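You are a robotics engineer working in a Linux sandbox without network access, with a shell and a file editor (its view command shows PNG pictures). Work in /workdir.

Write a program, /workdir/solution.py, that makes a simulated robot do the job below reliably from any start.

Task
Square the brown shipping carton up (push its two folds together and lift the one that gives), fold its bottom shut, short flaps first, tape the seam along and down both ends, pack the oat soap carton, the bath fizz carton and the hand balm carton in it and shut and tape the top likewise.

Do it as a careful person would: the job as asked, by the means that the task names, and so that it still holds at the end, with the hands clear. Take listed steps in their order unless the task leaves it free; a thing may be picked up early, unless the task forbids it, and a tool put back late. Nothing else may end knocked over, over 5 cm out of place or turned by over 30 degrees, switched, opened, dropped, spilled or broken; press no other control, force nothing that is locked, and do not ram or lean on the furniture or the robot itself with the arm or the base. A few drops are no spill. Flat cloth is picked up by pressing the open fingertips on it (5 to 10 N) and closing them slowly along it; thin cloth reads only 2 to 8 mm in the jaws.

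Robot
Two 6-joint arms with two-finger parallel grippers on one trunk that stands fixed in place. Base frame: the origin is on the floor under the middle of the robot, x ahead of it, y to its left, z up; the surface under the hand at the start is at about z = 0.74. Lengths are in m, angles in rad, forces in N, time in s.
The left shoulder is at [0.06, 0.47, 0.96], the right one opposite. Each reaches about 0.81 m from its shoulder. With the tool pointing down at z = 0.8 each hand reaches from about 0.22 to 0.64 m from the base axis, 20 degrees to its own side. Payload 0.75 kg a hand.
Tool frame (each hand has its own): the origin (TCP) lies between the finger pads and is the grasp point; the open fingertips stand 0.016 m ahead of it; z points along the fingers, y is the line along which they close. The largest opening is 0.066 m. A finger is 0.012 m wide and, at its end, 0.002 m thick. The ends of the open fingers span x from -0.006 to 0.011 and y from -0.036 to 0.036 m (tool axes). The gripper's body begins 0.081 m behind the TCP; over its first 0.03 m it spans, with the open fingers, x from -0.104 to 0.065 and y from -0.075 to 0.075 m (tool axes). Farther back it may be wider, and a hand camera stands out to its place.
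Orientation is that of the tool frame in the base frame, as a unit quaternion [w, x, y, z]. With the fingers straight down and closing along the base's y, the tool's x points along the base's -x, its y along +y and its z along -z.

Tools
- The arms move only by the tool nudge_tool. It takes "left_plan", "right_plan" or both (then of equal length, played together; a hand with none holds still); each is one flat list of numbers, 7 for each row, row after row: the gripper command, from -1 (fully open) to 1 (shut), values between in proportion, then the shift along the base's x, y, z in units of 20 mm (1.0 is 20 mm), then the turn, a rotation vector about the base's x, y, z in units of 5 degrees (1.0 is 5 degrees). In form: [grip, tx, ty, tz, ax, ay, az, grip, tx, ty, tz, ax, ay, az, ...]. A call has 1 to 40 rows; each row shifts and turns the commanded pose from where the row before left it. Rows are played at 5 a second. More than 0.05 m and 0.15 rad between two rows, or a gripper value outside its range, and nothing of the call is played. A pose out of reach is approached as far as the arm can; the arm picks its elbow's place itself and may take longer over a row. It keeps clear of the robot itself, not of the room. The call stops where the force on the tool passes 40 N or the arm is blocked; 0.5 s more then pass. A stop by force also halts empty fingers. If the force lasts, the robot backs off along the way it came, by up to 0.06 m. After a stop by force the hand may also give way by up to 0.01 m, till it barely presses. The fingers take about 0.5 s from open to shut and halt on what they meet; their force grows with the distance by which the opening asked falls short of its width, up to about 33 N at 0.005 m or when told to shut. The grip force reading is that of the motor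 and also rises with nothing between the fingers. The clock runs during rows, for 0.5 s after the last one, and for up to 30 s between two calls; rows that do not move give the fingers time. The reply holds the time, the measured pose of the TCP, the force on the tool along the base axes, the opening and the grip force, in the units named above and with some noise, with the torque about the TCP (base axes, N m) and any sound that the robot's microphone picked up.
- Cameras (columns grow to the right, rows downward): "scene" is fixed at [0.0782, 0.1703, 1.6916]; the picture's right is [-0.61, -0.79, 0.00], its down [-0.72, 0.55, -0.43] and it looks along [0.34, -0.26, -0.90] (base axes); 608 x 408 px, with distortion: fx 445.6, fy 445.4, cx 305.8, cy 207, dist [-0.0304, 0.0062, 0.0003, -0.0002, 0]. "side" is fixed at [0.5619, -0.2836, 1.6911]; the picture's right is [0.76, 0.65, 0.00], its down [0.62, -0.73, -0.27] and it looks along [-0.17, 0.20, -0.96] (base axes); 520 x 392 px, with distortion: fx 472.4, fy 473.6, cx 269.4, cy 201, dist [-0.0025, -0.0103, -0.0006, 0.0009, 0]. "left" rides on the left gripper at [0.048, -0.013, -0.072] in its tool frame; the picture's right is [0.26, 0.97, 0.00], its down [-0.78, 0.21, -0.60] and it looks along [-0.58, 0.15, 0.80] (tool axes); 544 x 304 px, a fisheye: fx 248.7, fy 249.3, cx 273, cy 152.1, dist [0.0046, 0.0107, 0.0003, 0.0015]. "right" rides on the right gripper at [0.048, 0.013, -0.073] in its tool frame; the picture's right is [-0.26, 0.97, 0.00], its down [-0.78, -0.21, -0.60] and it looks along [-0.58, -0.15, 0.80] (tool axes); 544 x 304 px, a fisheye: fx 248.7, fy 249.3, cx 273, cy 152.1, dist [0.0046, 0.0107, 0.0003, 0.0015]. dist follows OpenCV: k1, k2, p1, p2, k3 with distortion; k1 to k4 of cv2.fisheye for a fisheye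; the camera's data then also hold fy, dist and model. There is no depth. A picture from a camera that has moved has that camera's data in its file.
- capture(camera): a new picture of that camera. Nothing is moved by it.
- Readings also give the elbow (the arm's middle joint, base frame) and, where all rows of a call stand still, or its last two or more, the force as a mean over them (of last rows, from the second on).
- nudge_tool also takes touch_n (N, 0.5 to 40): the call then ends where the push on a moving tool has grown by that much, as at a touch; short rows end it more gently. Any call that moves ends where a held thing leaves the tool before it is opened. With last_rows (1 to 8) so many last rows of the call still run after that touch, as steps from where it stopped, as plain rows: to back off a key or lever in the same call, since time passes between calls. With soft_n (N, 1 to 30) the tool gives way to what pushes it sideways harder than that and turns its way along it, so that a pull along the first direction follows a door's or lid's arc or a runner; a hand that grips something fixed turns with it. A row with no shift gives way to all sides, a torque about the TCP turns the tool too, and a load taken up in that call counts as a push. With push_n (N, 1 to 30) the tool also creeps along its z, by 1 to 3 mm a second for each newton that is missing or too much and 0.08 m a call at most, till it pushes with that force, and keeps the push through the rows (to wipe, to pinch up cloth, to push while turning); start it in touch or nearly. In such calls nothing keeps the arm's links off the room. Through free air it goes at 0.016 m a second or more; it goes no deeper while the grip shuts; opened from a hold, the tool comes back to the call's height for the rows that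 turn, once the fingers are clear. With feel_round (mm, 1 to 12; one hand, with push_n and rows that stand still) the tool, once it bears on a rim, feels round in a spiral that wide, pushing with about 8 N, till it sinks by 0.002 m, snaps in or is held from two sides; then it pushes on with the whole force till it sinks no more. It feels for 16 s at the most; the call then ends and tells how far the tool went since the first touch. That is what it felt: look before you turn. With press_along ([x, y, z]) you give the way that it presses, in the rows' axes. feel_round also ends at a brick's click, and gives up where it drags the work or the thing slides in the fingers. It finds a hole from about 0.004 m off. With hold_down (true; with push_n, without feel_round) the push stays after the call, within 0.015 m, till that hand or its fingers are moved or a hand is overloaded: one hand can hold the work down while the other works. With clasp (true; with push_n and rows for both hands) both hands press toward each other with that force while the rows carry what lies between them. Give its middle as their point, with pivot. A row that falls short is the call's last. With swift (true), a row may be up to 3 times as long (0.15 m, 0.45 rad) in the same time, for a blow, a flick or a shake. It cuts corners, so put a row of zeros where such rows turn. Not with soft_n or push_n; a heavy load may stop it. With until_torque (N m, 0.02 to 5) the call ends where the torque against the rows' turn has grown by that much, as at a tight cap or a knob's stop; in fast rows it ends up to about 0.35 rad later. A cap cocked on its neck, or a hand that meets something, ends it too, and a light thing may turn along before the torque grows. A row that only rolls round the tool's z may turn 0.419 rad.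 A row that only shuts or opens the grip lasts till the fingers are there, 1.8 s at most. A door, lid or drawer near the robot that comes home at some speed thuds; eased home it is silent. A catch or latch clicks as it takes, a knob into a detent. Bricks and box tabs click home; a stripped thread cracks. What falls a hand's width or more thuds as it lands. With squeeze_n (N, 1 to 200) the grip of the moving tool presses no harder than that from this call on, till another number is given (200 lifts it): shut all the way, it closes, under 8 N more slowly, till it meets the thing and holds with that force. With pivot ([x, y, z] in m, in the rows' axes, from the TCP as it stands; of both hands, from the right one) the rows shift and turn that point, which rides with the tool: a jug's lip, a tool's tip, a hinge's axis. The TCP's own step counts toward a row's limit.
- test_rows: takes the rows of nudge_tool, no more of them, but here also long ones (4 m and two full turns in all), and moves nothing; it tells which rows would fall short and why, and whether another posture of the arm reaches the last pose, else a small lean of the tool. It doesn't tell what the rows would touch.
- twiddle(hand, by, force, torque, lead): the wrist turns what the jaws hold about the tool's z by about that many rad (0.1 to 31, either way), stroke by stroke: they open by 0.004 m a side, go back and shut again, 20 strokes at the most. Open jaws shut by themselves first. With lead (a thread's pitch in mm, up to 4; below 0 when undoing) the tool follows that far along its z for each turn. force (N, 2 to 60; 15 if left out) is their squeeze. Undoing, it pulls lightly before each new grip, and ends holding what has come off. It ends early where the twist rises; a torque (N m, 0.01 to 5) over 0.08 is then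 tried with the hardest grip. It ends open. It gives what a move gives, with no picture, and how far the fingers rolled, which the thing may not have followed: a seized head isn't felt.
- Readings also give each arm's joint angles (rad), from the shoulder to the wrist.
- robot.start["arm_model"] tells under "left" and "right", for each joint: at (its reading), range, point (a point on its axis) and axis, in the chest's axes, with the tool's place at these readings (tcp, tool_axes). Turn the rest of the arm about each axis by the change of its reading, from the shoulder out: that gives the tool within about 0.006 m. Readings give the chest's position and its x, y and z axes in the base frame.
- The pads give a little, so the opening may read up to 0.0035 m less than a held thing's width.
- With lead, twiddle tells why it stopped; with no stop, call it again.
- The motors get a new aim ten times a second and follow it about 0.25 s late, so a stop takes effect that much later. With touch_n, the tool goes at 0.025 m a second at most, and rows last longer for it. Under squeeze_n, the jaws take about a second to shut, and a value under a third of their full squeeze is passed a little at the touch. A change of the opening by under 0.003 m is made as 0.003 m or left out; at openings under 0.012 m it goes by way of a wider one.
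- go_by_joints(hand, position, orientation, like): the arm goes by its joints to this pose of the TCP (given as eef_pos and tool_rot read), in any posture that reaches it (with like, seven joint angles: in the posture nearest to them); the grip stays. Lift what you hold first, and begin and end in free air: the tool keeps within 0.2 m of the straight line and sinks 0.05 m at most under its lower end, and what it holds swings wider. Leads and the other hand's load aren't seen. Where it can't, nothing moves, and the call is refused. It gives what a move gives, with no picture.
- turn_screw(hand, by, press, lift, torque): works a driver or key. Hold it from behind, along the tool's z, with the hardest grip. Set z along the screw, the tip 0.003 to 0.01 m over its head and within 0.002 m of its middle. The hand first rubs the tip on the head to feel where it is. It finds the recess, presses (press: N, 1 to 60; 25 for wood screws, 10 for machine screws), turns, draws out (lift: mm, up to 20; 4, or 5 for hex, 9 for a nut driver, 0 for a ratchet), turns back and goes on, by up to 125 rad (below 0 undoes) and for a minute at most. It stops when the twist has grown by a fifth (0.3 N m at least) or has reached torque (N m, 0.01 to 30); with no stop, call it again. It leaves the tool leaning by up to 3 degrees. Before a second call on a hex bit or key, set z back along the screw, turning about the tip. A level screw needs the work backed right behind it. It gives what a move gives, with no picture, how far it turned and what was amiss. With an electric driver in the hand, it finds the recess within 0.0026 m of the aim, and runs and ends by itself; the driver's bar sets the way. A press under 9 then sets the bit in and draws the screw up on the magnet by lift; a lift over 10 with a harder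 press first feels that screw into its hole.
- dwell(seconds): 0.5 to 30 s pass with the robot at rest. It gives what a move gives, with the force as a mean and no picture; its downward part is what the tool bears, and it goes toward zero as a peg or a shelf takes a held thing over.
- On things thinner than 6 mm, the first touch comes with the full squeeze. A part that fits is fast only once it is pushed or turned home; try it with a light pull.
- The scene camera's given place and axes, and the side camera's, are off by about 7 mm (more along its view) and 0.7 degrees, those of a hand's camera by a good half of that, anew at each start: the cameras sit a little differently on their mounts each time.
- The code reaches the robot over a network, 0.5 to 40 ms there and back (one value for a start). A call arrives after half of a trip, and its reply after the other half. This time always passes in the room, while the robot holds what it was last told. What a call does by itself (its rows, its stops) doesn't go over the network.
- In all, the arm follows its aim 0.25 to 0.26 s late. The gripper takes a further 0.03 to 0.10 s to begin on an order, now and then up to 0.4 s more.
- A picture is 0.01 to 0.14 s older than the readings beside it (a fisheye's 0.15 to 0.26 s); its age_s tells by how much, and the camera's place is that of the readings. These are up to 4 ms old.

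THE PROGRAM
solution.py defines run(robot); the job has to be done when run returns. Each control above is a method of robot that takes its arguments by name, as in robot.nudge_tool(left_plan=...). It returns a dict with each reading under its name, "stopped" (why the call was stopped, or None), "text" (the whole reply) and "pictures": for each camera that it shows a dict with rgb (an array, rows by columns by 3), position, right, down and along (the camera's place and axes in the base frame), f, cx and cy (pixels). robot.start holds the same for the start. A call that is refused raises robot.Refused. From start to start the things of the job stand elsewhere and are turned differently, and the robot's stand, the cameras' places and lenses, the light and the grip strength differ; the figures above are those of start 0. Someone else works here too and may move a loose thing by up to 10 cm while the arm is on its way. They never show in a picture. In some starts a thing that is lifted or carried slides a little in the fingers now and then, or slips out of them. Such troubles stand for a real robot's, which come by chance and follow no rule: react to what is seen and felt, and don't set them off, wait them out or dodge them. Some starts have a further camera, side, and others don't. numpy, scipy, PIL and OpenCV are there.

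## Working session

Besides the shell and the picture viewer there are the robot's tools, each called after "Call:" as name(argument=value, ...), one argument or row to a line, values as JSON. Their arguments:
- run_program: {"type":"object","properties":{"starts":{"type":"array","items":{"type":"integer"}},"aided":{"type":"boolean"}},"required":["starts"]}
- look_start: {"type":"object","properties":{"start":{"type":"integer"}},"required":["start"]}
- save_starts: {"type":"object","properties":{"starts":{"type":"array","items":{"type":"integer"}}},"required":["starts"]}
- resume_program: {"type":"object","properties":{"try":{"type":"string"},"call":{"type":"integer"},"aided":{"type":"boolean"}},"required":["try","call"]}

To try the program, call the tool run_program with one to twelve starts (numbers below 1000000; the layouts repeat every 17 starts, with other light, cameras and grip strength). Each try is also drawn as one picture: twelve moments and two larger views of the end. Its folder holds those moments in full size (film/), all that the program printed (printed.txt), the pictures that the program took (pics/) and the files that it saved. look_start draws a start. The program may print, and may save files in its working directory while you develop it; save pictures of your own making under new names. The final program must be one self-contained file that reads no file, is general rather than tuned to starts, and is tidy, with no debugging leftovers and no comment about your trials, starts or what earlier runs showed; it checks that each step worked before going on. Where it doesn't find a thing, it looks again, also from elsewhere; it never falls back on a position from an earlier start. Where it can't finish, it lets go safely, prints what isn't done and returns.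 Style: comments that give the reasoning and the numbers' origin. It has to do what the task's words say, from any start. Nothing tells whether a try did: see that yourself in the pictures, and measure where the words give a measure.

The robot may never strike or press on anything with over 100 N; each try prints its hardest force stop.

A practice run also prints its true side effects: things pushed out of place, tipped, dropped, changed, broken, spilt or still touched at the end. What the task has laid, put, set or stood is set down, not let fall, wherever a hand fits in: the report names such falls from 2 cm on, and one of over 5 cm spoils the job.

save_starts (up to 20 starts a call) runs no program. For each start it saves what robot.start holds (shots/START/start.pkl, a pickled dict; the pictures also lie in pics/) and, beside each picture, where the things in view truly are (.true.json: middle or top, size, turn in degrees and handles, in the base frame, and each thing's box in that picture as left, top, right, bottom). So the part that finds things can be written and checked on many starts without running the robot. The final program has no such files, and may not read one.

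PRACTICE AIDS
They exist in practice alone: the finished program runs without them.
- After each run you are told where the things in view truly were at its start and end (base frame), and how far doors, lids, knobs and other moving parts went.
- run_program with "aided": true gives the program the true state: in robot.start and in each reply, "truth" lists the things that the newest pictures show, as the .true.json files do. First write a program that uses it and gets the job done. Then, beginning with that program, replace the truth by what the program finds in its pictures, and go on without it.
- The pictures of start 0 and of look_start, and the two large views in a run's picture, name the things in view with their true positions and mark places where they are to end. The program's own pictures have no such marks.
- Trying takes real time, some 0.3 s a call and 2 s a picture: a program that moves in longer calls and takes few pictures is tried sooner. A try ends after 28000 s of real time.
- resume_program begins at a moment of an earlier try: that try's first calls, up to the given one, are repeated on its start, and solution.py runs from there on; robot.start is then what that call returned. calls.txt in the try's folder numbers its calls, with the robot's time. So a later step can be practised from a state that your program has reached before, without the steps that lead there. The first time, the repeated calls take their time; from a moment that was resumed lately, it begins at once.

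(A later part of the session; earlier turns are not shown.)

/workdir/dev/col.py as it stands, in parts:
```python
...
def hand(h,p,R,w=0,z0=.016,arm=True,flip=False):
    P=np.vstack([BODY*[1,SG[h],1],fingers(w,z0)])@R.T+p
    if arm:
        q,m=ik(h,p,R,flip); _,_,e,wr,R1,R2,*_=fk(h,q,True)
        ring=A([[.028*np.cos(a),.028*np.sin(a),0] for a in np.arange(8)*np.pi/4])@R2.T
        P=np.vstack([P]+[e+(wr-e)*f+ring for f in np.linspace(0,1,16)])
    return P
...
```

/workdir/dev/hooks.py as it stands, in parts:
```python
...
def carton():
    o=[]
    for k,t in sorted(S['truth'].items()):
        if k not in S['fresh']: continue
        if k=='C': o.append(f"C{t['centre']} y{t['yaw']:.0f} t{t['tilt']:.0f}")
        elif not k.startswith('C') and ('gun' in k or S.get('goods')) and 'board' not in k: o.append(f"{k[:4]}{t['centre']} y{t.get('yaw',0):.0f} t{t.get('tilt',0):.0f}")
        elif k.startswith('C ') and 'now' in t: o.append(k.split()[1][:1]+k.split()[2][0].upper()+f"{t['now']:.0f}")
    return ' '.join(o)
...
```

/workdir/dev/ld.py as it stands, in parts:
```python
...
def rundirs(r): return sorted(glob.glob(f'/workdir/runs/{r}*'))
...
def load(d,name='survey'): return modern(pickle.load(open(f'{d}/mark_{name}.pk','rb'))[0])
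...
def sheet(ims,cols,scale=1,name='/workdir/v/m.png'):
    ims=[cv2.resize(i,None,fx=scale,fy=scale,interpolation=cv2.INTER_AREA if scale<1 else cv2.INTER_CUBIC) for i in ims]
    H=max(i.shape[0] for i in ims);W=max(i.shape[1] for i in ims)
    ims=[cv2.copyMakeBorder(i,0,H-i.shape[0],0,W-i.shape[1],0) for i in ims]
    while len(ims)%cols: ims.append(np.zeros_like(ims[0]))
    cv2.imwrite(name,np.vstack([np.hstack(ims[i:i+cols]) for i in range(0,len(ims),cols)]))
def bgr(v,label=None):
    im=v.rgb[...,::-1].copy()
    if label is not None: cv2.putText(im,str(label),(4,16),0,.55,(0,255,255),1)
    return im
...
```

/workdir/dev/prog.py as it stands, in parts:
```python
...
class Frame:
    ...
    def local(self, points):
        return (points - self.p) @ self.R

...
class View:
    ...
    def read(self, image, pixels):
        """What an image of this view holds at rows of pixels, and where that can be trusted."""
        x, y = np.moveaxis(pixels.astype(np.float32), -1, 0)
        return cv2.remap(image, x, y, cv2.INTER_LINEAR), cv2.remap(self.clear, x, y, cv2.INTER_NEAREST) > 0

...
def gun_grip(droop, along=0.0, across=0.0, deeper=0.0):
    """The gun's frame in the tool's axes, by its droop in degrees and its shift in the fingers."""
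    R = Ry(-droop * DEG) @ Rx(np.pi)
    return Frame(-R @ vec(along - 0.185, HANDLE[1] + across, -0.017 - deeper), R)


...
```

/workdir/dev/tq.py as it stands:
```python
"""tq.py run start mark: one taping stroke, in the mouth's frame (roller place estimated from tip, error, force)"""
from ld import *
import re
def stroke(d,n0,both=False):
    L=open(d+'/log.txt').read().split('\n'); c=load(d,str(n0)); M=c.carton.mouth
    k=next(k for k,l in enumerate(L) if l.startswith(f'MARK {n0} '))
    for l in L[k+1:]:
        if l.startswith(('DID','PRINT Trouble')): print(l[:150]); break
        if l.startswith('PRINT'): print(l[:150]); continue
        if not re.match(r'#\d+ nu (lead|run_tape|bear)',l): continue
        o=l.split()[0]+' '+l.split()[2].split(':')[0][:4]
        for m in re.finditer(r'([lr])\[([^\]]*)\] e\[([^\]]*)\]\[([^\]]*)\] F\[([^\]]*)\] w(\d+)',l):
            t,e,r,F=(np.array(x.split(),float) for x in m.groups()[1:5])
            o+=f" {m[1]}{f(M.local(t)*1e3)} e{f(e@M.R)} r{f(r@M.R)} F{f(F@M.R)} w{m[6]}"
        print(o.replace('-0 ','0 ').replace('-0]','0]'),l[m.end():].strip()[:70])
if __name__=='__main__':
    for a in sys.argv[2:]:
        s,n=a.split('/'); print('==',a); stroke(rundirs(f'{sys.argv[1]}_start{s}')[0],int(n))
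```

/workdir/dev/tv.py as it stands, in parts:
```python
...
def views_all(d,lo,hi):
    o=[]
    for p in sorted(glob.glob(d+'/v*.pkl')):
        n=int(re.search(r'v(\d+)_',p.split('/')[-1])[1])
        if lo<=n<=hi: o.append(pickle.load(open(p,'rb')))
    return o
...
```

View /workdir/v/m.png

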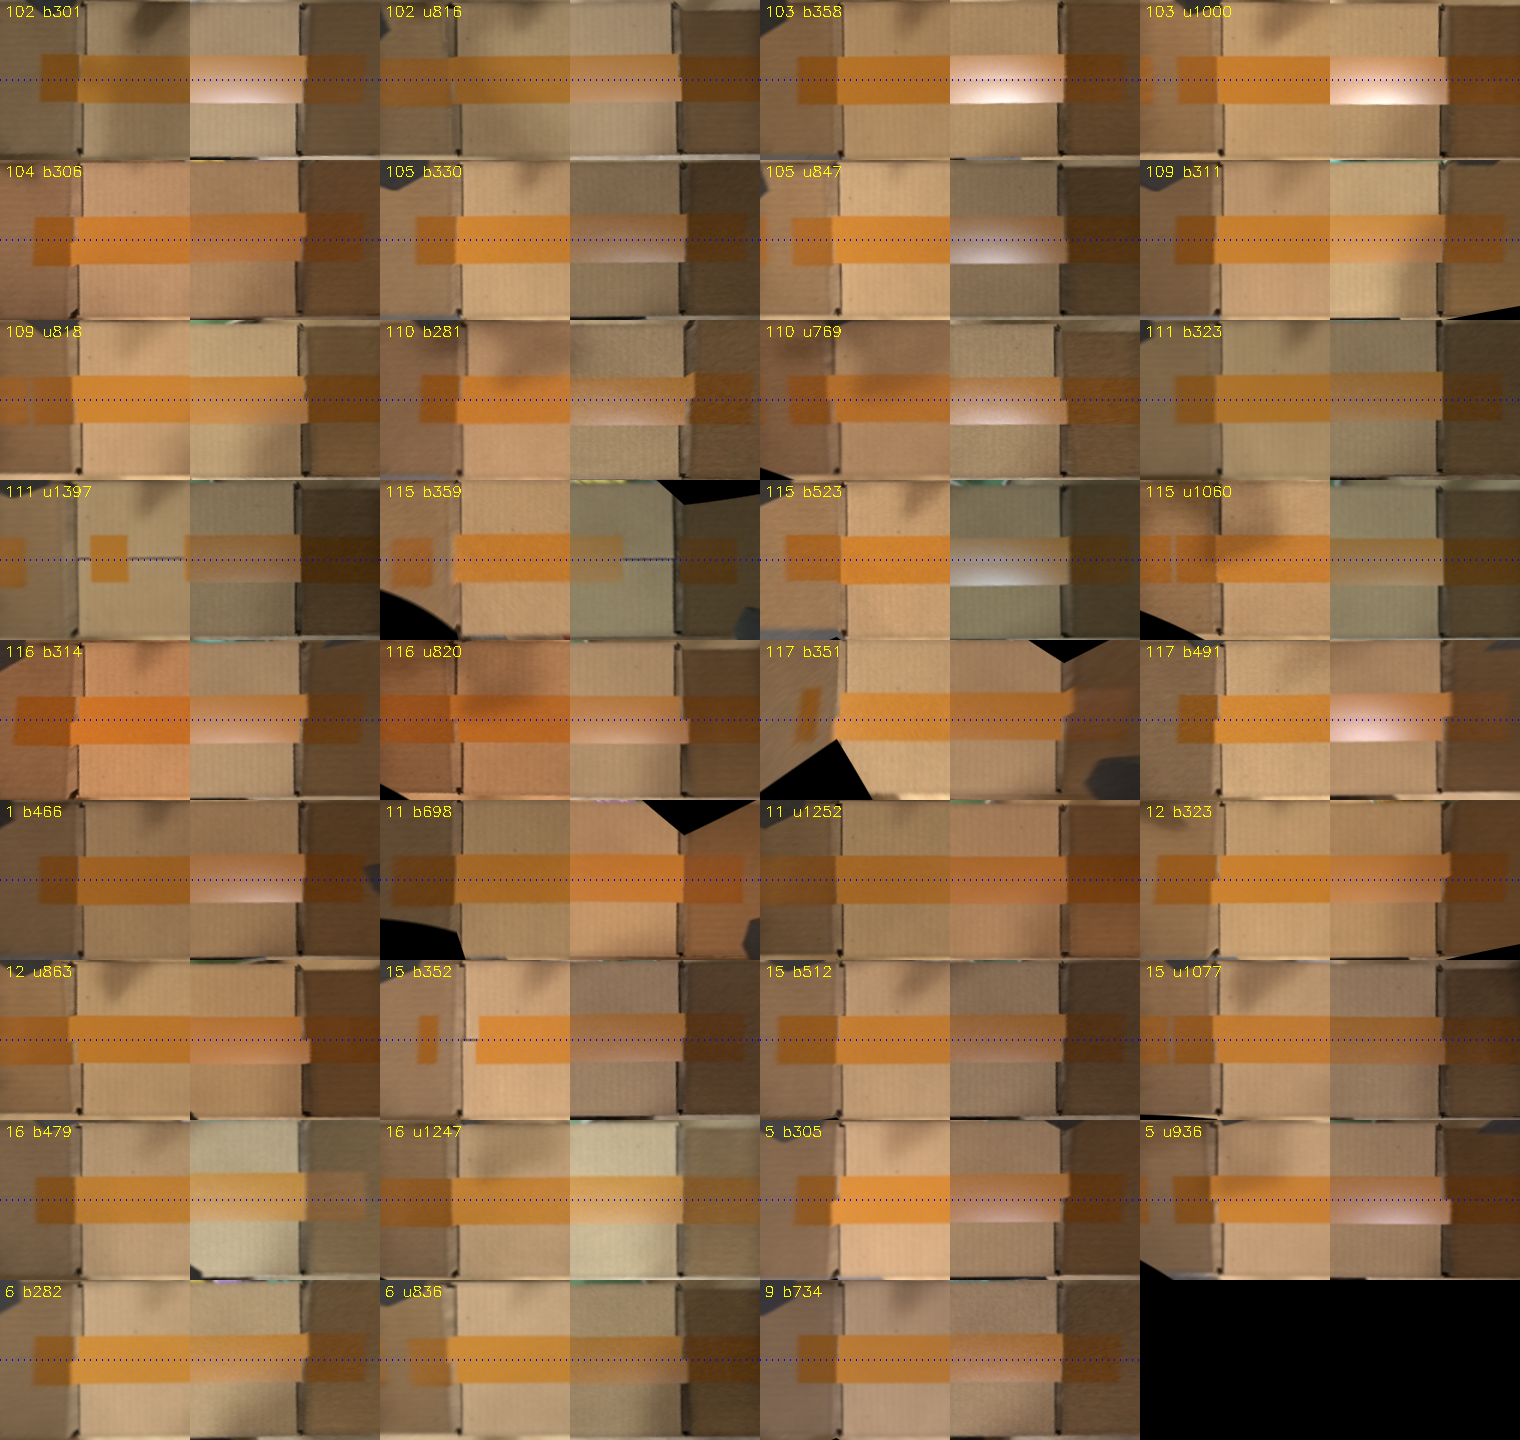

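```bash
cd /workdir/dev; cat > a.py <<'E'
from tv import *
ims=[]
for r in ('083','069'):
  for d in rundirs(r):
    L=open(d+'/log.txt').read().split('\n')
    for k,l in enumerate(L):
        if l.startswith('DID fetch_gun'):
            n=int(L[k+1].split()[1]); c,s=pickle.load(open(f'{d}/mark_{n}.pk','rb')); T=s['truth']; M=c.carton.mouth
            j=next((j for j in range(k+1,min(k+25,len(L))) if L[j].startswith('   grip')),None)
            if not j: continue
            hang=np.array(L[j].split('[')[1].strip(']').split(),float)*(1,1e-3,1e-3,1e-3)
            V=[v for v in views_all(d,n+1,n+22) if v.arm.name=='right']
            if not V: continue
            v=V[0]; g=v.truth.get('red tape gun')
            if not g: continue
            G=v.hand@gun_grip(*hang)
            end='bottom' if c.carton.posture=='bottom up' else 'top'
            seam=np.mean([T[f'C {w} {end} flap']['centre'] for w in('front','back')],0)
            ec=(g['centre']-G(-.1448,.0503,0))@M.R*1e3; eh=(g['handles'][0]-G(-.238,.033,0))@M.R*1e3
            sv=M.local(seam)[1]*1e3
            res=next((x for x in L[j:] if x.startswith(('PRINT The tape','PRINT Trouble','STEP turning','STEP putting','PRINT The carton'))),'')
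            print(d.split('start')[1],n,end[:3],'seam',f(M.local(seam)[:2]*1e3),'centre',f(ec),'handle',f(eh),'rel v: centre %.0f handle %.0f roller %.0f'%(ec[1]-sv,eh[1]-sv,ec[1]+(ec[1]-eh[1])*145/93-sv),f(hang*(1,1e3,1e3,1e3)),res[6:14],res[-20:] if 'Troub' in res else '')
            if len(ims)<4: ims.append(bgr(v,n))
sheet(ims,2,1)
E
python3 a.py
```

```text
102 262 bot seam [-2 -4] centre [0 -9 -4] handle [1 -10 -3] rel v: centre -5 handle -7 roller -3 [48 2 1 -0] urning i 
102 775 top seam [0 -4] centre [-0 -10 -4] handle [1 -10 -3] rel v: centre -6 handle -6 roller -5 [49 1 1 -2] The cart 
103 319 bot seam [-8 -6] centre [-9 -10 -4] handle [-8 -11 -3] rel v: centre -5 handle -6 roller -3 [48 3 1 3] urning i 
103 961 top seam [-7 -7] centre [-7 -11 -4] handle [-7 -11 -3] rel v: centre -4 handle -5 roller -3 [49 4 1 2] The cart 
104 268 bot seam [-1 -4] centre [-2 -8 -4] handle [-2 -9 -4] rel v: centre -4 handle -5 roller -1 [49 2 1 0] urning i 
105 290 bot seam [-2 2] centre [-1 -2 -3] handle [-1 -2 -2] rel v: centre -4 handle -5 roller -4 [52 -3 2 -5] urning i 
105 807 top seam [-3 1] centre [-1 -2 -2] handle [-1 -3 -2] rel v: centre -4 handle -5 roller -3 [50 3 2 -1] The cart 
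109 271 bot seam [-3 0] centre [-0 -1 -4] handle [-0 -3 -4] rel v: centre -1 handle -4 roller 2 [48 3 2 2] urning i 
109 781 top seam [-2 0] centre [0 -1 -4] handle [-1 -4 -4] rel v: centre -1 handle -4 roller 4 [49 2 2 -2] The cart 
110 245 bot seam [-2 -3] centre [-2 -8 -3] handle [-2 -9 -3] rel v: centre -4 handle -6 roller -3 [50 4 2 -1] urning i 
110 728 top seam [-1 -5] centre [-2 -8 -4] handle [-1 -9 -3] rel v: centre -3 handle -4 roller -1 [51 4 2 -2] The cart 
111 282 bot seam [-1 -4] centre [0 -9 -4] handle [1 -10 -4] rel v: centre -5 handle -6 roller -3 [49 5 1 1] urning i 
111 855 top seam [1 -4] centre [-0 -12 -1] handle [-0 -11 -1] rel v: centre -8 handle -7 roller -9 [49 -0 1 1] Trouble   not heard to be cut
111 1026 top seam [-2 -3] centre [-1 -12 -2] handle [0 -10 -2] rel v: centre -9 handle -8 roller -12 [49 1 1 2] Trouble   not heard to be cut
111 1183 top seam [-1 -3] centre [-1 -11 -2] handle [0 -12 -2] rel v: centre -7 handle -8 roller -6 [48 0 1 2] Trouble   not heard to be cut
111 1356 top seam [13 -4] centre [-0 -9 -4] handle [0 -11 -3] rel v: centre -5 handle -7 roller -3 [48 4 1 1] The tape 
111 1502 top seam [-6 -4] centre [-0 -11 -2] handle [-1 -11 -2] rel v: centre -7 handle -6 roller -7 [49 1 1 1] Trouble   not heard to be cut
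115 314 bot seam [1 5] centre [2 3 -4] handle [1 2 -5] rel v: centre -2 handle -3 roller 0 [49 3 2 -4] Trouble  ut of the right hand
115 476 bot seam [1 3] centre [1 2 -5] handle [1 1 -4] rel v: centre -1 handle -2 roller -0 [50 5 2 -5] urning i 
115 1015 top seam [-2 5] centre [2 2 -5] handle [1 2 -5] rel v: centre -3 handle -3 roller -4 [49 5 2 -3] The cart 
116 280 bot seam [-1 1] centre [-0 1 -6] handle [0 -1 -5] rel v: centre -0 handle -2 roller 3 [46 3 1 4] urning i 
116 783 top seam [-1 1] centre [-1 1 -6] handle [0 -0 -5] rel v: centre 0 handle -1 roller 2 [48 2 1 2] The cart 
117 310 bot seam [3 4] centre [2 0 -3] handle [4 -1 -2] rel v: centre -3 handle -5 roller -1 [49 2 2 1] Trouble  ut of the right hand
117 449 bot seam [3 2] centre [2 1 -3] handle [4 -1 -2] rel v: centre -1 handle -3 roller 1 [49 -5 2 1] urning i 
1 427 bot seam [-8 -7] centre [-10 -10 -4] handle [-10 -12 -3] rel v: centre -4 handle -5 roller -1 [48 3 0 3] urning i 
11 658 bot seam [1 1] centre [0 -4 -4] handle [1 -3 -4] rel v: centre -4 handle -4 roller -5 [49 3 2 3] Trouble  ut of the right hand
11 1215 top seam [1 0] centre [1 -3 -4] handle [1 -4 -4] rel v: centre -4 handle -4 roller -3 [50 2 2 -1] The cart 
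12 284 bot seam [0 -2] centre [-1 -6 -1] handle [0 -9 -1] rel v: centre -4 handle -7 roller 1 [52 -2 2 -9] urning i 
12 824 top seam [-1 -2] centre [-0 -6 -2] handle [1 -7 -2] rel v: centre -4 handle -5 roller -3 [52 0 2 -4] The cart 
15 312 bot seam [3 4] centre [2 1 -3] handle [3 0 -2] rel v: centre -3 handle -3 roller -2 [49 1 1 1] The tape 
15 472 bot seam [3 2] centre [2 -0 -2] handle [3 -2 -3] rel v: centre -2 handle -4 roller 0 [49 3 1 -1] urning i 
15 1039 top seam [1 4] centre [1 1 -4] handle [2 1 -3] rel v: centre -3 handle -3 roller -3 [48 2 1 2] The cart 
16 439 bot seam [-5 -4] centre [-6 -7 -4] handle [-6 -9 -4] rel v: centre -3 handle -5 roller 0 [48 5 1 2] urning i 
16 1205 top seam [-5 -4] centre [-6 -7 -4] handle [-6 -10 -4] rel v: centre -3 handle -6 roller 1 [46 1 1 2] The cart 
5 269 bot seam [-2 4] centre [-2 4 -4] handle [-1 3 -4] rel v: centre 0 handle -1 roller 2 [48 2 1 4] urning i 
5 899 top seam [-3 4] centre [-2 4 -4] handle [-2 3 -4] rel v: centre 1 handle -1 roller 3 [47 3 1 4] The cart 
6 241 bot seam [3 2] centre [3 -1 -4] handle [4 -4 -3] rel v: centre -3 handle -7 roller 2 [49 5 2 -3] urning i 
6 795 top seam [5 3] centre [3 1 -3] handle [4 -1 -3] rel v: centre -2 handle -4 roller 1 [49 4 2 -0] The cart 
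9 695 bot seam [0 -5] centre [0 -10 -5] handle [1 -12 -4] rel v: centre -5 handle -7 roller -2 [47 0 1 3] urning i 
```

View /workdir/v/m.png

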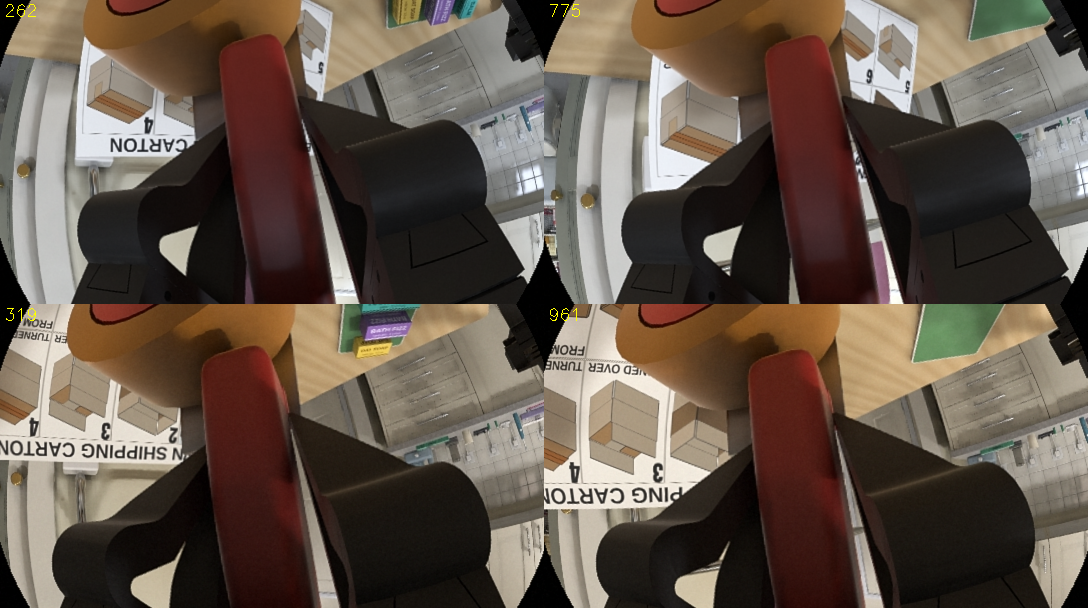

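```bash
cd /workdir; grep -c "gun err" runs/*/log.txt | grep -v ":0"; for r in 061 068; do grep -h "gun err" runs/${r}*/log.txt | sed 's/ -0\([] ]\)/ 0\1/g; s/ L .* gun err/ gun/; s/lW[0-9]*//' | cut -c1-110 | head -34; done
```

```text
runs/059_start8/log.txt:30
runs/060_start8/log.txt:6
runs/061_start8/log.txt:3
runs/084_start111/log.txt:8
      291 C [-4 -1] -1 t90 R [-112 -1 -48] [-7 2 -5] gun [2 -5 -10] [7 -3 -2]
      293 C [-4 -1] -1 t90 R [-148 2 58] [-0 2 -6] gun [-0 -4 -10] [7 -4 -4]
      295 C [-4 -1] -1 t90 R [-149 2 59] [-0 1 -6] gun [-1 -4 -11] [7 -4 -4]
```

```bash
cd /workdir; grep -h "gun err" runs/059*/log.txt | sed 's/ -0\([] ]\)/ 0\1/g; s/ L .* gun err/ gun/; s/lW[0-9]*//' | cut -c1-110 | head -34; cd dev; cat > a.py <<'E'
from tv import *
d='/workdir/runs/084_start111'
V=views_all(d,860,930)
print([(v.n,v.arm.name) for v in V])
V=[v for v in V if v.arm.name=='left']
sheet([bgr(v,v.n) for v in V[:9]],3,1)
E
python3 a.py; cat ../src/40_vision.py | sed -n 1,125p
```

```text
      264 C [-4 -3] -1 t90 R [145 1 -50] [2 2 -3] gun [-2 -8 -3] [-3 -9 -4]
      266 C [-4 -3] -1 t90 R [147 0 -49] [2 2 -4] gun [-2 -8 -4] [-2 -9 -3]
      268 C [-5 -3] -1 t90 R [112 0 -48] [7 2 -3] gun [1 -7 -3] [-7 -9 -4]
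      270 C [-5 -3] -1 t90 R [110 3 0] [4 1 -6] gun [2 -7 -3] [-7 -9 -5]
      272 C [-5 -3] -1 t90 R [114 3 20] [1 0 -6] gun [-2 -7 -5] [-3 -9 -5]
      274 C [-5 -3] -1 t90 R [115 4 17] [2 3 -3] gun [-2 -7 -5] [-3 -9 -5]
      276 C [-5 -3] -1 t90 R [104 3 16] [2 2 1] gun [-2 -7 -5] [-3 -8 -5]
      278 C [-5 -3] -1 t90 R [109 1 16] [-1 -2 -7] gun [-2 -8 -5] [-3 -8 -5]
      280 C [-5 -3] -1 t90 R [109 0 15] [1 -1 9] gun [-2 -7 -5] [-3 -9 -5]
      282 C [-5 -3] -1 t90 R [108 -1 15] [-1 -2 3] gun [-2 -7 -5] [-2 -9 -5]
      284 C [-5 -3] -1 t90 R [47 0 16] [2 1 4] gun [-3 -7 -6] [-3 -7 -5]
      286 C [-5 -4] -1 t90 R [46 0 16] [0 1 4] gun [-3 -7 -6] [-3 -8 -5]
      288 C [-5 -4] -1 t90 R [46 -1 16] [1 1 3] gun [-2 -7 -6] [-2 -8 -5]
      290 C [-4 -3] -1 t90 R [-24 1 16] [3 2 6] gun [-2 -6 -6] [-2 -7 -5]
      292 C [-9 -2] -1 t90 R [-103 -3 15] [1 1 3] gun [-2 -6 -6] [-1 -6 -6]
      294 C [-5 0] -1 t90 R [-94 -2 14] [1 -2 2] gun [3 -6 -4] [3 -3 -5]
      296 C [-4 -1] -1 t90 R [-94 -1 14] [2 -2 3] gun [4 -5 -4] [3 -3 -5]
      298 C [-5 0] -1 t90 R [-94 -1 14] [-1 -1 3] gun [3 -5 -4] [3 -3 -4]
      300 C [-5 0] -1 t90 R [-94 -1 14] [-1 0 5] gun [3 -5 -4] [2 -3 -5]
      302 C [-5 0] -1 t90 R [-94 -2 14] [-2 0 4] gun [3 -4 -4] [3 -3 -5]
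      304 C [-5 0] -1 t90 R [-110 -2 13] [3 -2 0] gun [3 -5 -3] [2 -3 -5]
      306 C [-5 0] -1 t90 R [-129 -1 13] [1 -3 -5] gun [3 -4 -5] [3 -2 -5]
      308 C [-5 0] -1 t90 R [-128 0 -13] [1 0 -4] gun [3 -4 -5] [3 -3 -4]
      310 C [-4 -1] -1 t90 R [-114 -1 -60] [-5 0 -2] gun [2 -6 -9] [7 -3 -1]
      312 C [-4 -1] -1 t90 R [-114 2 -57] [-9 3 -3] gun [2 -7 -9] [7 -3 -2]
      314 C [-4 -1] -1 t90 R [-117 2 -57] [-8 3 -3] gun [1 -7 -10] [6 -3 -2]
      316 C [-4 -1] -1 t90 R [-119 2 -56] [-10 3 -2] gun [1 -7 -9] [6 -2 -3]
      318 C [-3 -1] -1 t90 R [-121 2 -55] [-10 3 -1] gun [-0 -7 -10] [6 -3 -3]
      320 C [5 -1] 0 t90 R [-113 3 -53] [-8 4 0] gun [-0 -7 -10] [7 -3 -3]
      322 C [5 -1] 0 t90 R [-116 3 -53] [-8 2 0] gun [-1 -7 -10] [6 -3 -3]
[(861, 'right'), (864, 'left'), (868, 'left'), (873, 'left'), (876, 'left'), (879, 'left'), (884, 'left'), (887, 'left'), (892, 'left'), (897, 'left'), (900, 'left'), (903, 'left'), (908, 'left'), (914, 'left'), (921, 'left')]
# ======================================================================================
# Finding known shapes in pictures. A shape is an array of parallelograms, four corners
# each: their borders are the edges to look for, and they hide what lies behind them.
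# ======================================================================================

def plate(corner, first, second):
    return corner + np.array([0 * first, first, first + second, second])


def line(start, end):
    return np.array([start, end, end, start], float)


def cuboid(size, middle=(0, 0, 0)):
    sides = np.diag(size)
    return np.array([plate(middle - sides.sum(0) / 2 + far * sides[k], sides[k - 1], sides[k - 2])
                     for k in range(3) for far in (0, 1)])


def ring(radius, middle):
    points = middle + radius * Rz(np.linspace(0, 2 * np.pi, 25)) @ X
    return np.array([line(a, b) for a, b in zip(points, points[1:])])


def edges_of(shape):
    return np.stack([shape, np.roll(shape, -1, 1)], 2).reshape(-1, 2, 3)


def stations(shape, spacing):
    """Evenly spaced spots on the shape's distinct edges: which edge, and how far along it."""
    edges = edges_of(shape)
    spans = length(edges[:, 1] - edges[:, 0])
    distinct = np.unique(edges.mean(1).round(4), axis=0, return_index=True)[1]
    counts = [(k, max(1, int(spans[k] / spacing))) for k in distinct if spans[k] > 0.002]
    return (np.concatenate([np.full(n, k) for k, n in counts]),
            np.concatenate([0.06 + 0.88 * (np.arange(n) + 0.5) / n for _, n in counts]))


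def points_on(shape, which, part):
    start, end = np.moveaxis(edges_of(shape)[which], 1, 0)
    return start + (end - start) * part[:, None], unit(end - start)


def hidden(eye, points, shape):
    """Which points lie more than 3 mm behind one of the shape's plates."""
    corner, first, second = shape[:, 0], shape[:, 1] - shape[:, 0], shape[:, 3] - shape[:, 0]
    normal, rays = np.cross(first, second), points - eye
    part = ((corner - eye) * normal).sum(1) / (rays @ normal.T + 1e-15)
    hit = eye + part[..., None] * rays[:, None] - corner
    behind = (part > 0) & ((1 - part) * length(rays)[:, None] > 0.003)
    for across in np.cross(second, normal), np.cross(normal, first):
        share = (hit * across).sum(2) / (length(normal) ** 2 + 1e-15)
        behind &= np.abs(share - 0.5) < 0.49
    return behind.any(1)


def edge_candidates(view, image, points, tangents, reach):
    """Look across each point's edge, `reach` pixels either way, for steps in the image.

    Returns the unit normals in the picture, the steps' offsets and weights, and which points
    could be looked at.
    """
    pixels = view.pixels(points)
    along = view.pixels(points + 0.001 * tangents) - pixels
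    normals = unit(along[:, ::-1] * (1, -1) + 1e-9)
    offsets = np.arange(-reach - 1.5, reach + 1.6, 0.5)
    across = pixels[:, None] + normals[:, None] * offsets[:, None]
    strips, valid = zip(*(view.read(image, across + k * normals[:, None, ::-1] * (1, -1)) for k in (-2, 0, 2)))
    strip, valid = np.atleast_3d(np.mean(strips, 0)), np.all(valid, 0)
    steps = length(strip[:, 4:] - strip[:, :-4]) * (valid[:, 4:] & valid[:, :-4])
    before, step, after = steps[:, :-2], steps[:, 1:-1], steps[:, 2:]
    peak = (step >= before) & (step > after) & (before > 0) & (after > 0)
    refined = offsets[3:-3] + 0.25 * peak * (before - after) / np.minimum(before - 2 * step + after, -1e-6)
    # Steps under 0.04 are grain; above 0.2 they all count much the same.
    weights = peak * np.clip((step - 0.04) / (step + 0.1), 0, 1)
    return normals, refined, weights, valid[:, len(offsets) // 2] & (length(along) > 0.15)


def fit(shape_at, guess, spread, images, reaches=(12, 8, 5, 3, 2.5), behind=()):
    """Adjust the numbers of `shape_at(*numbers)` until its edges lie on those in the images.

    `spread` is how far off each guess may be, `images` maps views to what is searched in them,
    and `behind` holds further plates that block the sight. Returns the numbers, the share of
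    the visible edges that was found, and the numbers' uncertainty.
    """
    numbers, spread = np.array(guess, float), np.array(spread, float)
    for reach in reaches:
        shape = shape_at(*numbers)
        spots = stations(shape, 0.007)
        points, tangents = points_on(shape, *spots)
        nudged = np.array([points_on(shape_at(*(numbers + 0.001 * step)), *spots)[0] for step in np.diag(spread)])
        rows = []
        for view, image in images.items():
            seen = ~hidden(view.eye.p, points, np.array([*shape, *behind])) & (view.eye.local(points)[:, 2] > 0.02)
            if seen.any():
                normals, offsets, weights, usable = edge_candidates(view, image, points[seen], tangents[seen], reach)
                J = ((view.pixels(nudged[:, seen]) - view.pixels(points[seen])) * normals).sum(2).T / 0.001
                if usable.any():
                    rows.append((J[usable], offsets[usable], weights[usable]))
        if not rows:
            return numbers, 0.0, spread
        J, offsets, weights = map(np.vstack, zip(*rows))
        change = np.zeros(len(numbers))
        for blur in np.geomspace(0.6 * reach, max(0.8, 0.2 * reach), 6):
            likely = weights * np.exp(-0.5 * ((offsets - (J @ change)[:, None]) / blur) ** 2)
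            weighted = J.T / (likely.sum(1) + 0.15) / (2 * blur) ** 2
            normal = weighted * likely.sum(1) @ J + np.eye(len(numbers))
            change = np.linalg.solve(normal, weighted @ (likely * offsets).sum(1) - (numbers - guess) / spread)
        numbers = numbers + change * spread
    found = (likely.max(1) > 0.15).sum() / (len(likely) + 10)
    return numbers, found, spread * np.sqrt(np.diag(np.linalg.inv(normal)))


def tones(views):
    return {view: view.tones for view in views}


def level_grid(middle, reach, height, cell):
    steps = np.arange(-round(reach / cell), round(reach / cell) + 1) * cell
    return np.stack(np.broadcast_arrays(middle[0] + steps[:, None], middle[1] + steps, height), -1)


def likely_places(shape, views, middle, reach, yaws, count=4):
    """The best (x, y, yaw) for a shape on the table, by trying all within `reach` of `middle`.
```

View /workdir/v/m.png

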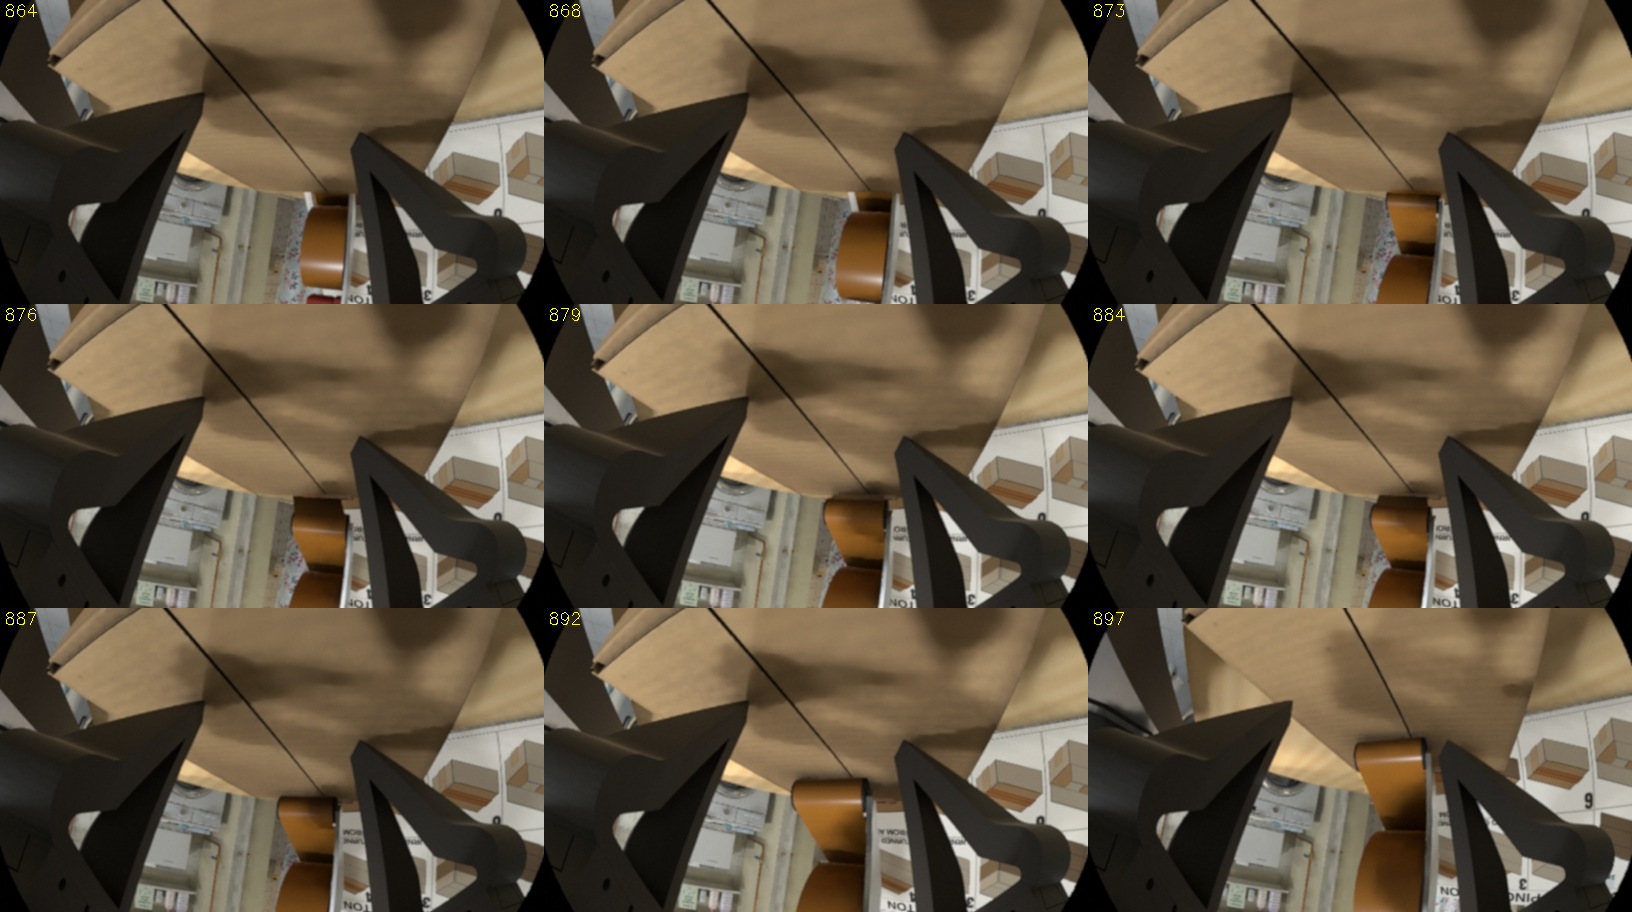

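```bash
cd /workdir/dev; python3 tq.py 083 115/314 117/310 2>&1 | cut -c1-150
```

```text
== 115/314
#320 run_ l[-33 8 7] e[6 8 5] r[0 0 1] F[11 -6 20] w66 r[180 14 127] e[0 0 -3] r[0 0 0] F[3 4 -3] w22 
#321 run_ r[179 13 131] e[1 -1 1] r[0 0 0] F[3 3 -4] w22 
#322 lead r[142 14 135] e[-6 0 1] r[0 0 1] F[7 1 -3] w23 heard: rip
#323 bear r[137 14 135] e[-10 0 1] r[0 0 0] F[6 3 -3] w23 
#324 lead r[136 14 184] e[-13 1 5] r[0 0 1] F[4 1 -5] w23 heard: rip
#325 lead r[142 14 209] e[-20 4 10] r[2 1 0] F[-2 -2 -6] w22 
#326 lead r[116 15 202] e[-12 1 2] r[0 0 0] F[1 3 -3] w22 
#327 lead r[130 11 206] e[3 -1 6] r[0 0 -1] F[-3 -3 -6] w22 
#328 lead l[-35 8 7] e[5 8 5] r[0 0 1] F[2 -1 9] w66 
#329 lead r[131 12 198] e[4 -1 2] r[0 0 0] F[2 1 6] w22 
#330 lead r[79 14 198] e[1 -1 2] r[0 0 0] F[2 3 4] w22 
#331 bear r[78 13 198] e[-1 -1 2] r[0 0 0] F[2 2 6] w22 
#332 lead l[-39 3 39] e[1 3 -3] r[0 1 0] F[0 0 -2] w66 
#333 lead l[-10 124 60] e[1 3 0] r[0 0 0] F[-5 2 -1] w50 
#334 lead r[-15 12 197] e[-3 1 2] r[0 1 0] F[1 2 6] w22 heard: snap, rip, rip, rip
#335 lead l[4 48 9] e[-1 -3 7] r[0 0 0] F[-4 2 20] w50 
#336 bear l[4 51 9] e[-1 -1 7] r[1 -1 0] F[-3 1 13] w50 
#337 lead r[-169 11 180] e[3 -1 2] r[0 0 0] F[0 -1 3] w22 heard: rip
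#338 lead r[-226 11 132] e[3 -3 -2] r[0 0 0] F[2 -2 1] w22 
#339 bear r[-226 11 131] e[3 -2 -3] r[0 0 0] F[-2 1 4] w22 
#340 bear r[-226 10 128] e[4 -4 -4] r[0 0 0] F[-2 -1 4] w22 
#341 lead r[-243 11 126] e[2 -3 -8] r[-1 1 0] F[4 -2 2] w22 
#342 lead r[-269 10 125] e[0 1 -1] r[1 1 1] F[1 -2 -3] w22 heard: rip
#343 lead l[3 49 9] e[-2 -3 7] r[0 0 -1] F[-1 0 27] w50 
#344 lead r[-268 10 108] e[0 0 -5] r[1 1 0] F[-1 -1 -2] w22 
#345 lead r[-255 11 104] e[0 -1 -9] r[1 1 0] F[-9 2 -5] w23 heard: snap, rip
#346 bear r[-256 11 109] e[0 -1 -4] r[1 1 -1] F[0 -1 -4] w23 
#347 lead r[-255 11 74] e[0 -4 -6] r[0 0 -1] F[-4 0 -2] w23 heard: rip
#348 lead r[-239 12 84] e[2 -2 -9] r[0 0 -1] F[-5 4 -6] w23 
#349 lead r[-230 13 90] e[3 -2 -9] r[0 0 -1] F[-6 2 -5] w23 
#350 lead r[-225 13 98] e[3 -2 -6] r[1 -1 -1] F[-4 3 -4] w23 
#351 lead r[-219 11 105] e[1 -1 -5] r[1 -1 0] F[-7 3 -2] w23 
#352 lead r[-213 12 110] e[-1 -1 -4] r[1 -1 0] F[-5 2 -2] w23 
#353 lead r[-206 10 117] e[-4 0 -3] r[1 -1 0] F[-6 3 -1] w23 
#354 lead r[-199 10 122] e[-5 0 -3] r[1 0 0] F[-8 2 0] w23 
#355 lead r[-191 11 127] e[-7 1 -2] r[1 0 0] F[-8 2 0] w23 
#356 lead r[-183 10 132] e[-8 2 0] r[1 1 1] F[-7 3 0] w23 
#357 lead r[-237 11 99] e[1 -4 -7] r[1 1 -2] F[0 -1 -5] w23 heard: snap
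#358 lead r[-207 12 229] e[2 -1 -4] r[0 0 -1] F[-1 1 -7] w23 
#359 lead l[3 47 50] e[-2 -4 -2] r[1 1 -1] F[-1 -1 -1] w50 
DID run_tape
== 117/310
#318 run_ l[-30 12 8] e[10 13 6] r[0 0 1] F[5 1 30] w66 r[180 19 128] e[0 -1 -3] r[0 0 0] F[3 3 -2] w22 
#319 run_ r[178 18 131] e[0 1 0] r[0 0 0] F[3 3 -4] w22 
#320 lead r[147 17 135] e[2 -1 0] r[0 -1 1] F[7 3 -4] w22 heard: rip
#321 bear r[145 17 136] e[1 -2 1] r[0 -1 1] F[3 -2 -6] w22 
#322 lead r[146 18 185] e[-1 3 5] r[1 0 1] F[4 0 -4] w23 heard: rip
#323 lead r[151 20 210] e[-10 6 10] r[2 1 0] F[-2 -2 -6] w22 
#324 lead r[123 20 201] e[-6 3 1] r[0 1 0] F[3 4 -4] w22 
#325 lead r[130 18 205] e[3 3 5] r[1 0 0] F[-2 -3 -6] w22 
#326 lead l[-30 14 8] e[10 13 7] r[0 0 2] F[3 1 12] w66 
#327 lead r[133 17 195] e[5 -1 -1] r[0 1 0] F[0 0 4] w22 heard: rip
#328 bear r[134 18 195] e[7 2 -1] r[0 0 -1] F[1 0 9] w22 
#329 bear r[134 18 195] e[7 2 -1] r[1 0 -1] F[2 1 10] w22 
#330 lead r[79 18 194] e[0 0 -2] r[0 1 0] F[1 2 5] w22 heard: rip, rip
#331 lead l[-42 -1 41] e[-3 -1 -1] r[1 0 0] F[0 -1 -1] w66 
#332 lead l[-9 123 63] e[1 3 3] r[0 0 0] F[-3 1 -1] w49 
#333 lead r[-13 16 194] e[-2 -1 -2] r[0 1 0] F[0 1 6] w22 heard: rip, rip, rip
#334 lead l[4 49 10] e[0 -2 8] r[-1 0 0] F[-2 1 21] w49 
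#335 bear l[3 51 10] e[-2 0 8] r[0 0 0] F[-3 1 10] w49 
#336 lead r[-170 18 179] e[3 2 1] r[0 0 1] F[0 -1 5] w22 heard: rip, rip
#337 lead r[-226 16 131] e[5 -1 -2] r[0 0 1] F[1 0 2] w22 
#338 lead r[-242 17 129] e[5 -1 -4] r[0 0 0] F[3 -1 2] w22 
#339 lead r[-247 17 129] e[-1 0 -4] r[0 0 0] F[3 -1 2] w22 
#340 lead r[-271 15 129] e[-3 -1 -2] r[1 0 0] F[2 -1 -5] w22 
#341 lead l[4 50 10] e[-2 -1 8] r[0 0 0] F[3 -1 30] w49 
#342 lead r[-268 16 111] e[1 0 -2] r[1 0 0] F[-1 0 -3] w22 
#343 lead r[-257 17 106] e[-2 -1 -7] r[1 0 0] F[-8 2 -4] w22 heard: snap, rip
#344 bear r[-256 17 111] e[-2 -1 -3] r[1 0 -1] F[-1 -2 -5] w22 
#345 lead r[-256 16 76] e[-1 -3 -4] r[1 0 -1] F[-5 1 -2] w22 
#346 lead r[-241 19 86] e[0 -1 -7] r[0 0 -1] F[-5 3 -5] w22 
#347 lead r[-233 19 93] e[0 -1 -6] r[1 0 -1] F[-6 1 -5] w22 
#348 lead r[-225 19 99] e[1 -2 -6] r[0 0 -1] F[-5 2 -5] w22 
#349 lead r[-218 19 104] e[1 -2 -6] r[0 0 -1] F[-5 4 -4] w22 heard: snap
#350 lead r[-210 19 234] e[-1 3 -1] r[0 -1 0] F[1 0 -5] w22 
#351 lead l[2 49 53] e[-2 -2 1] r[1 0 -1] F[0 1 -1] w49 
DID run_tape
```

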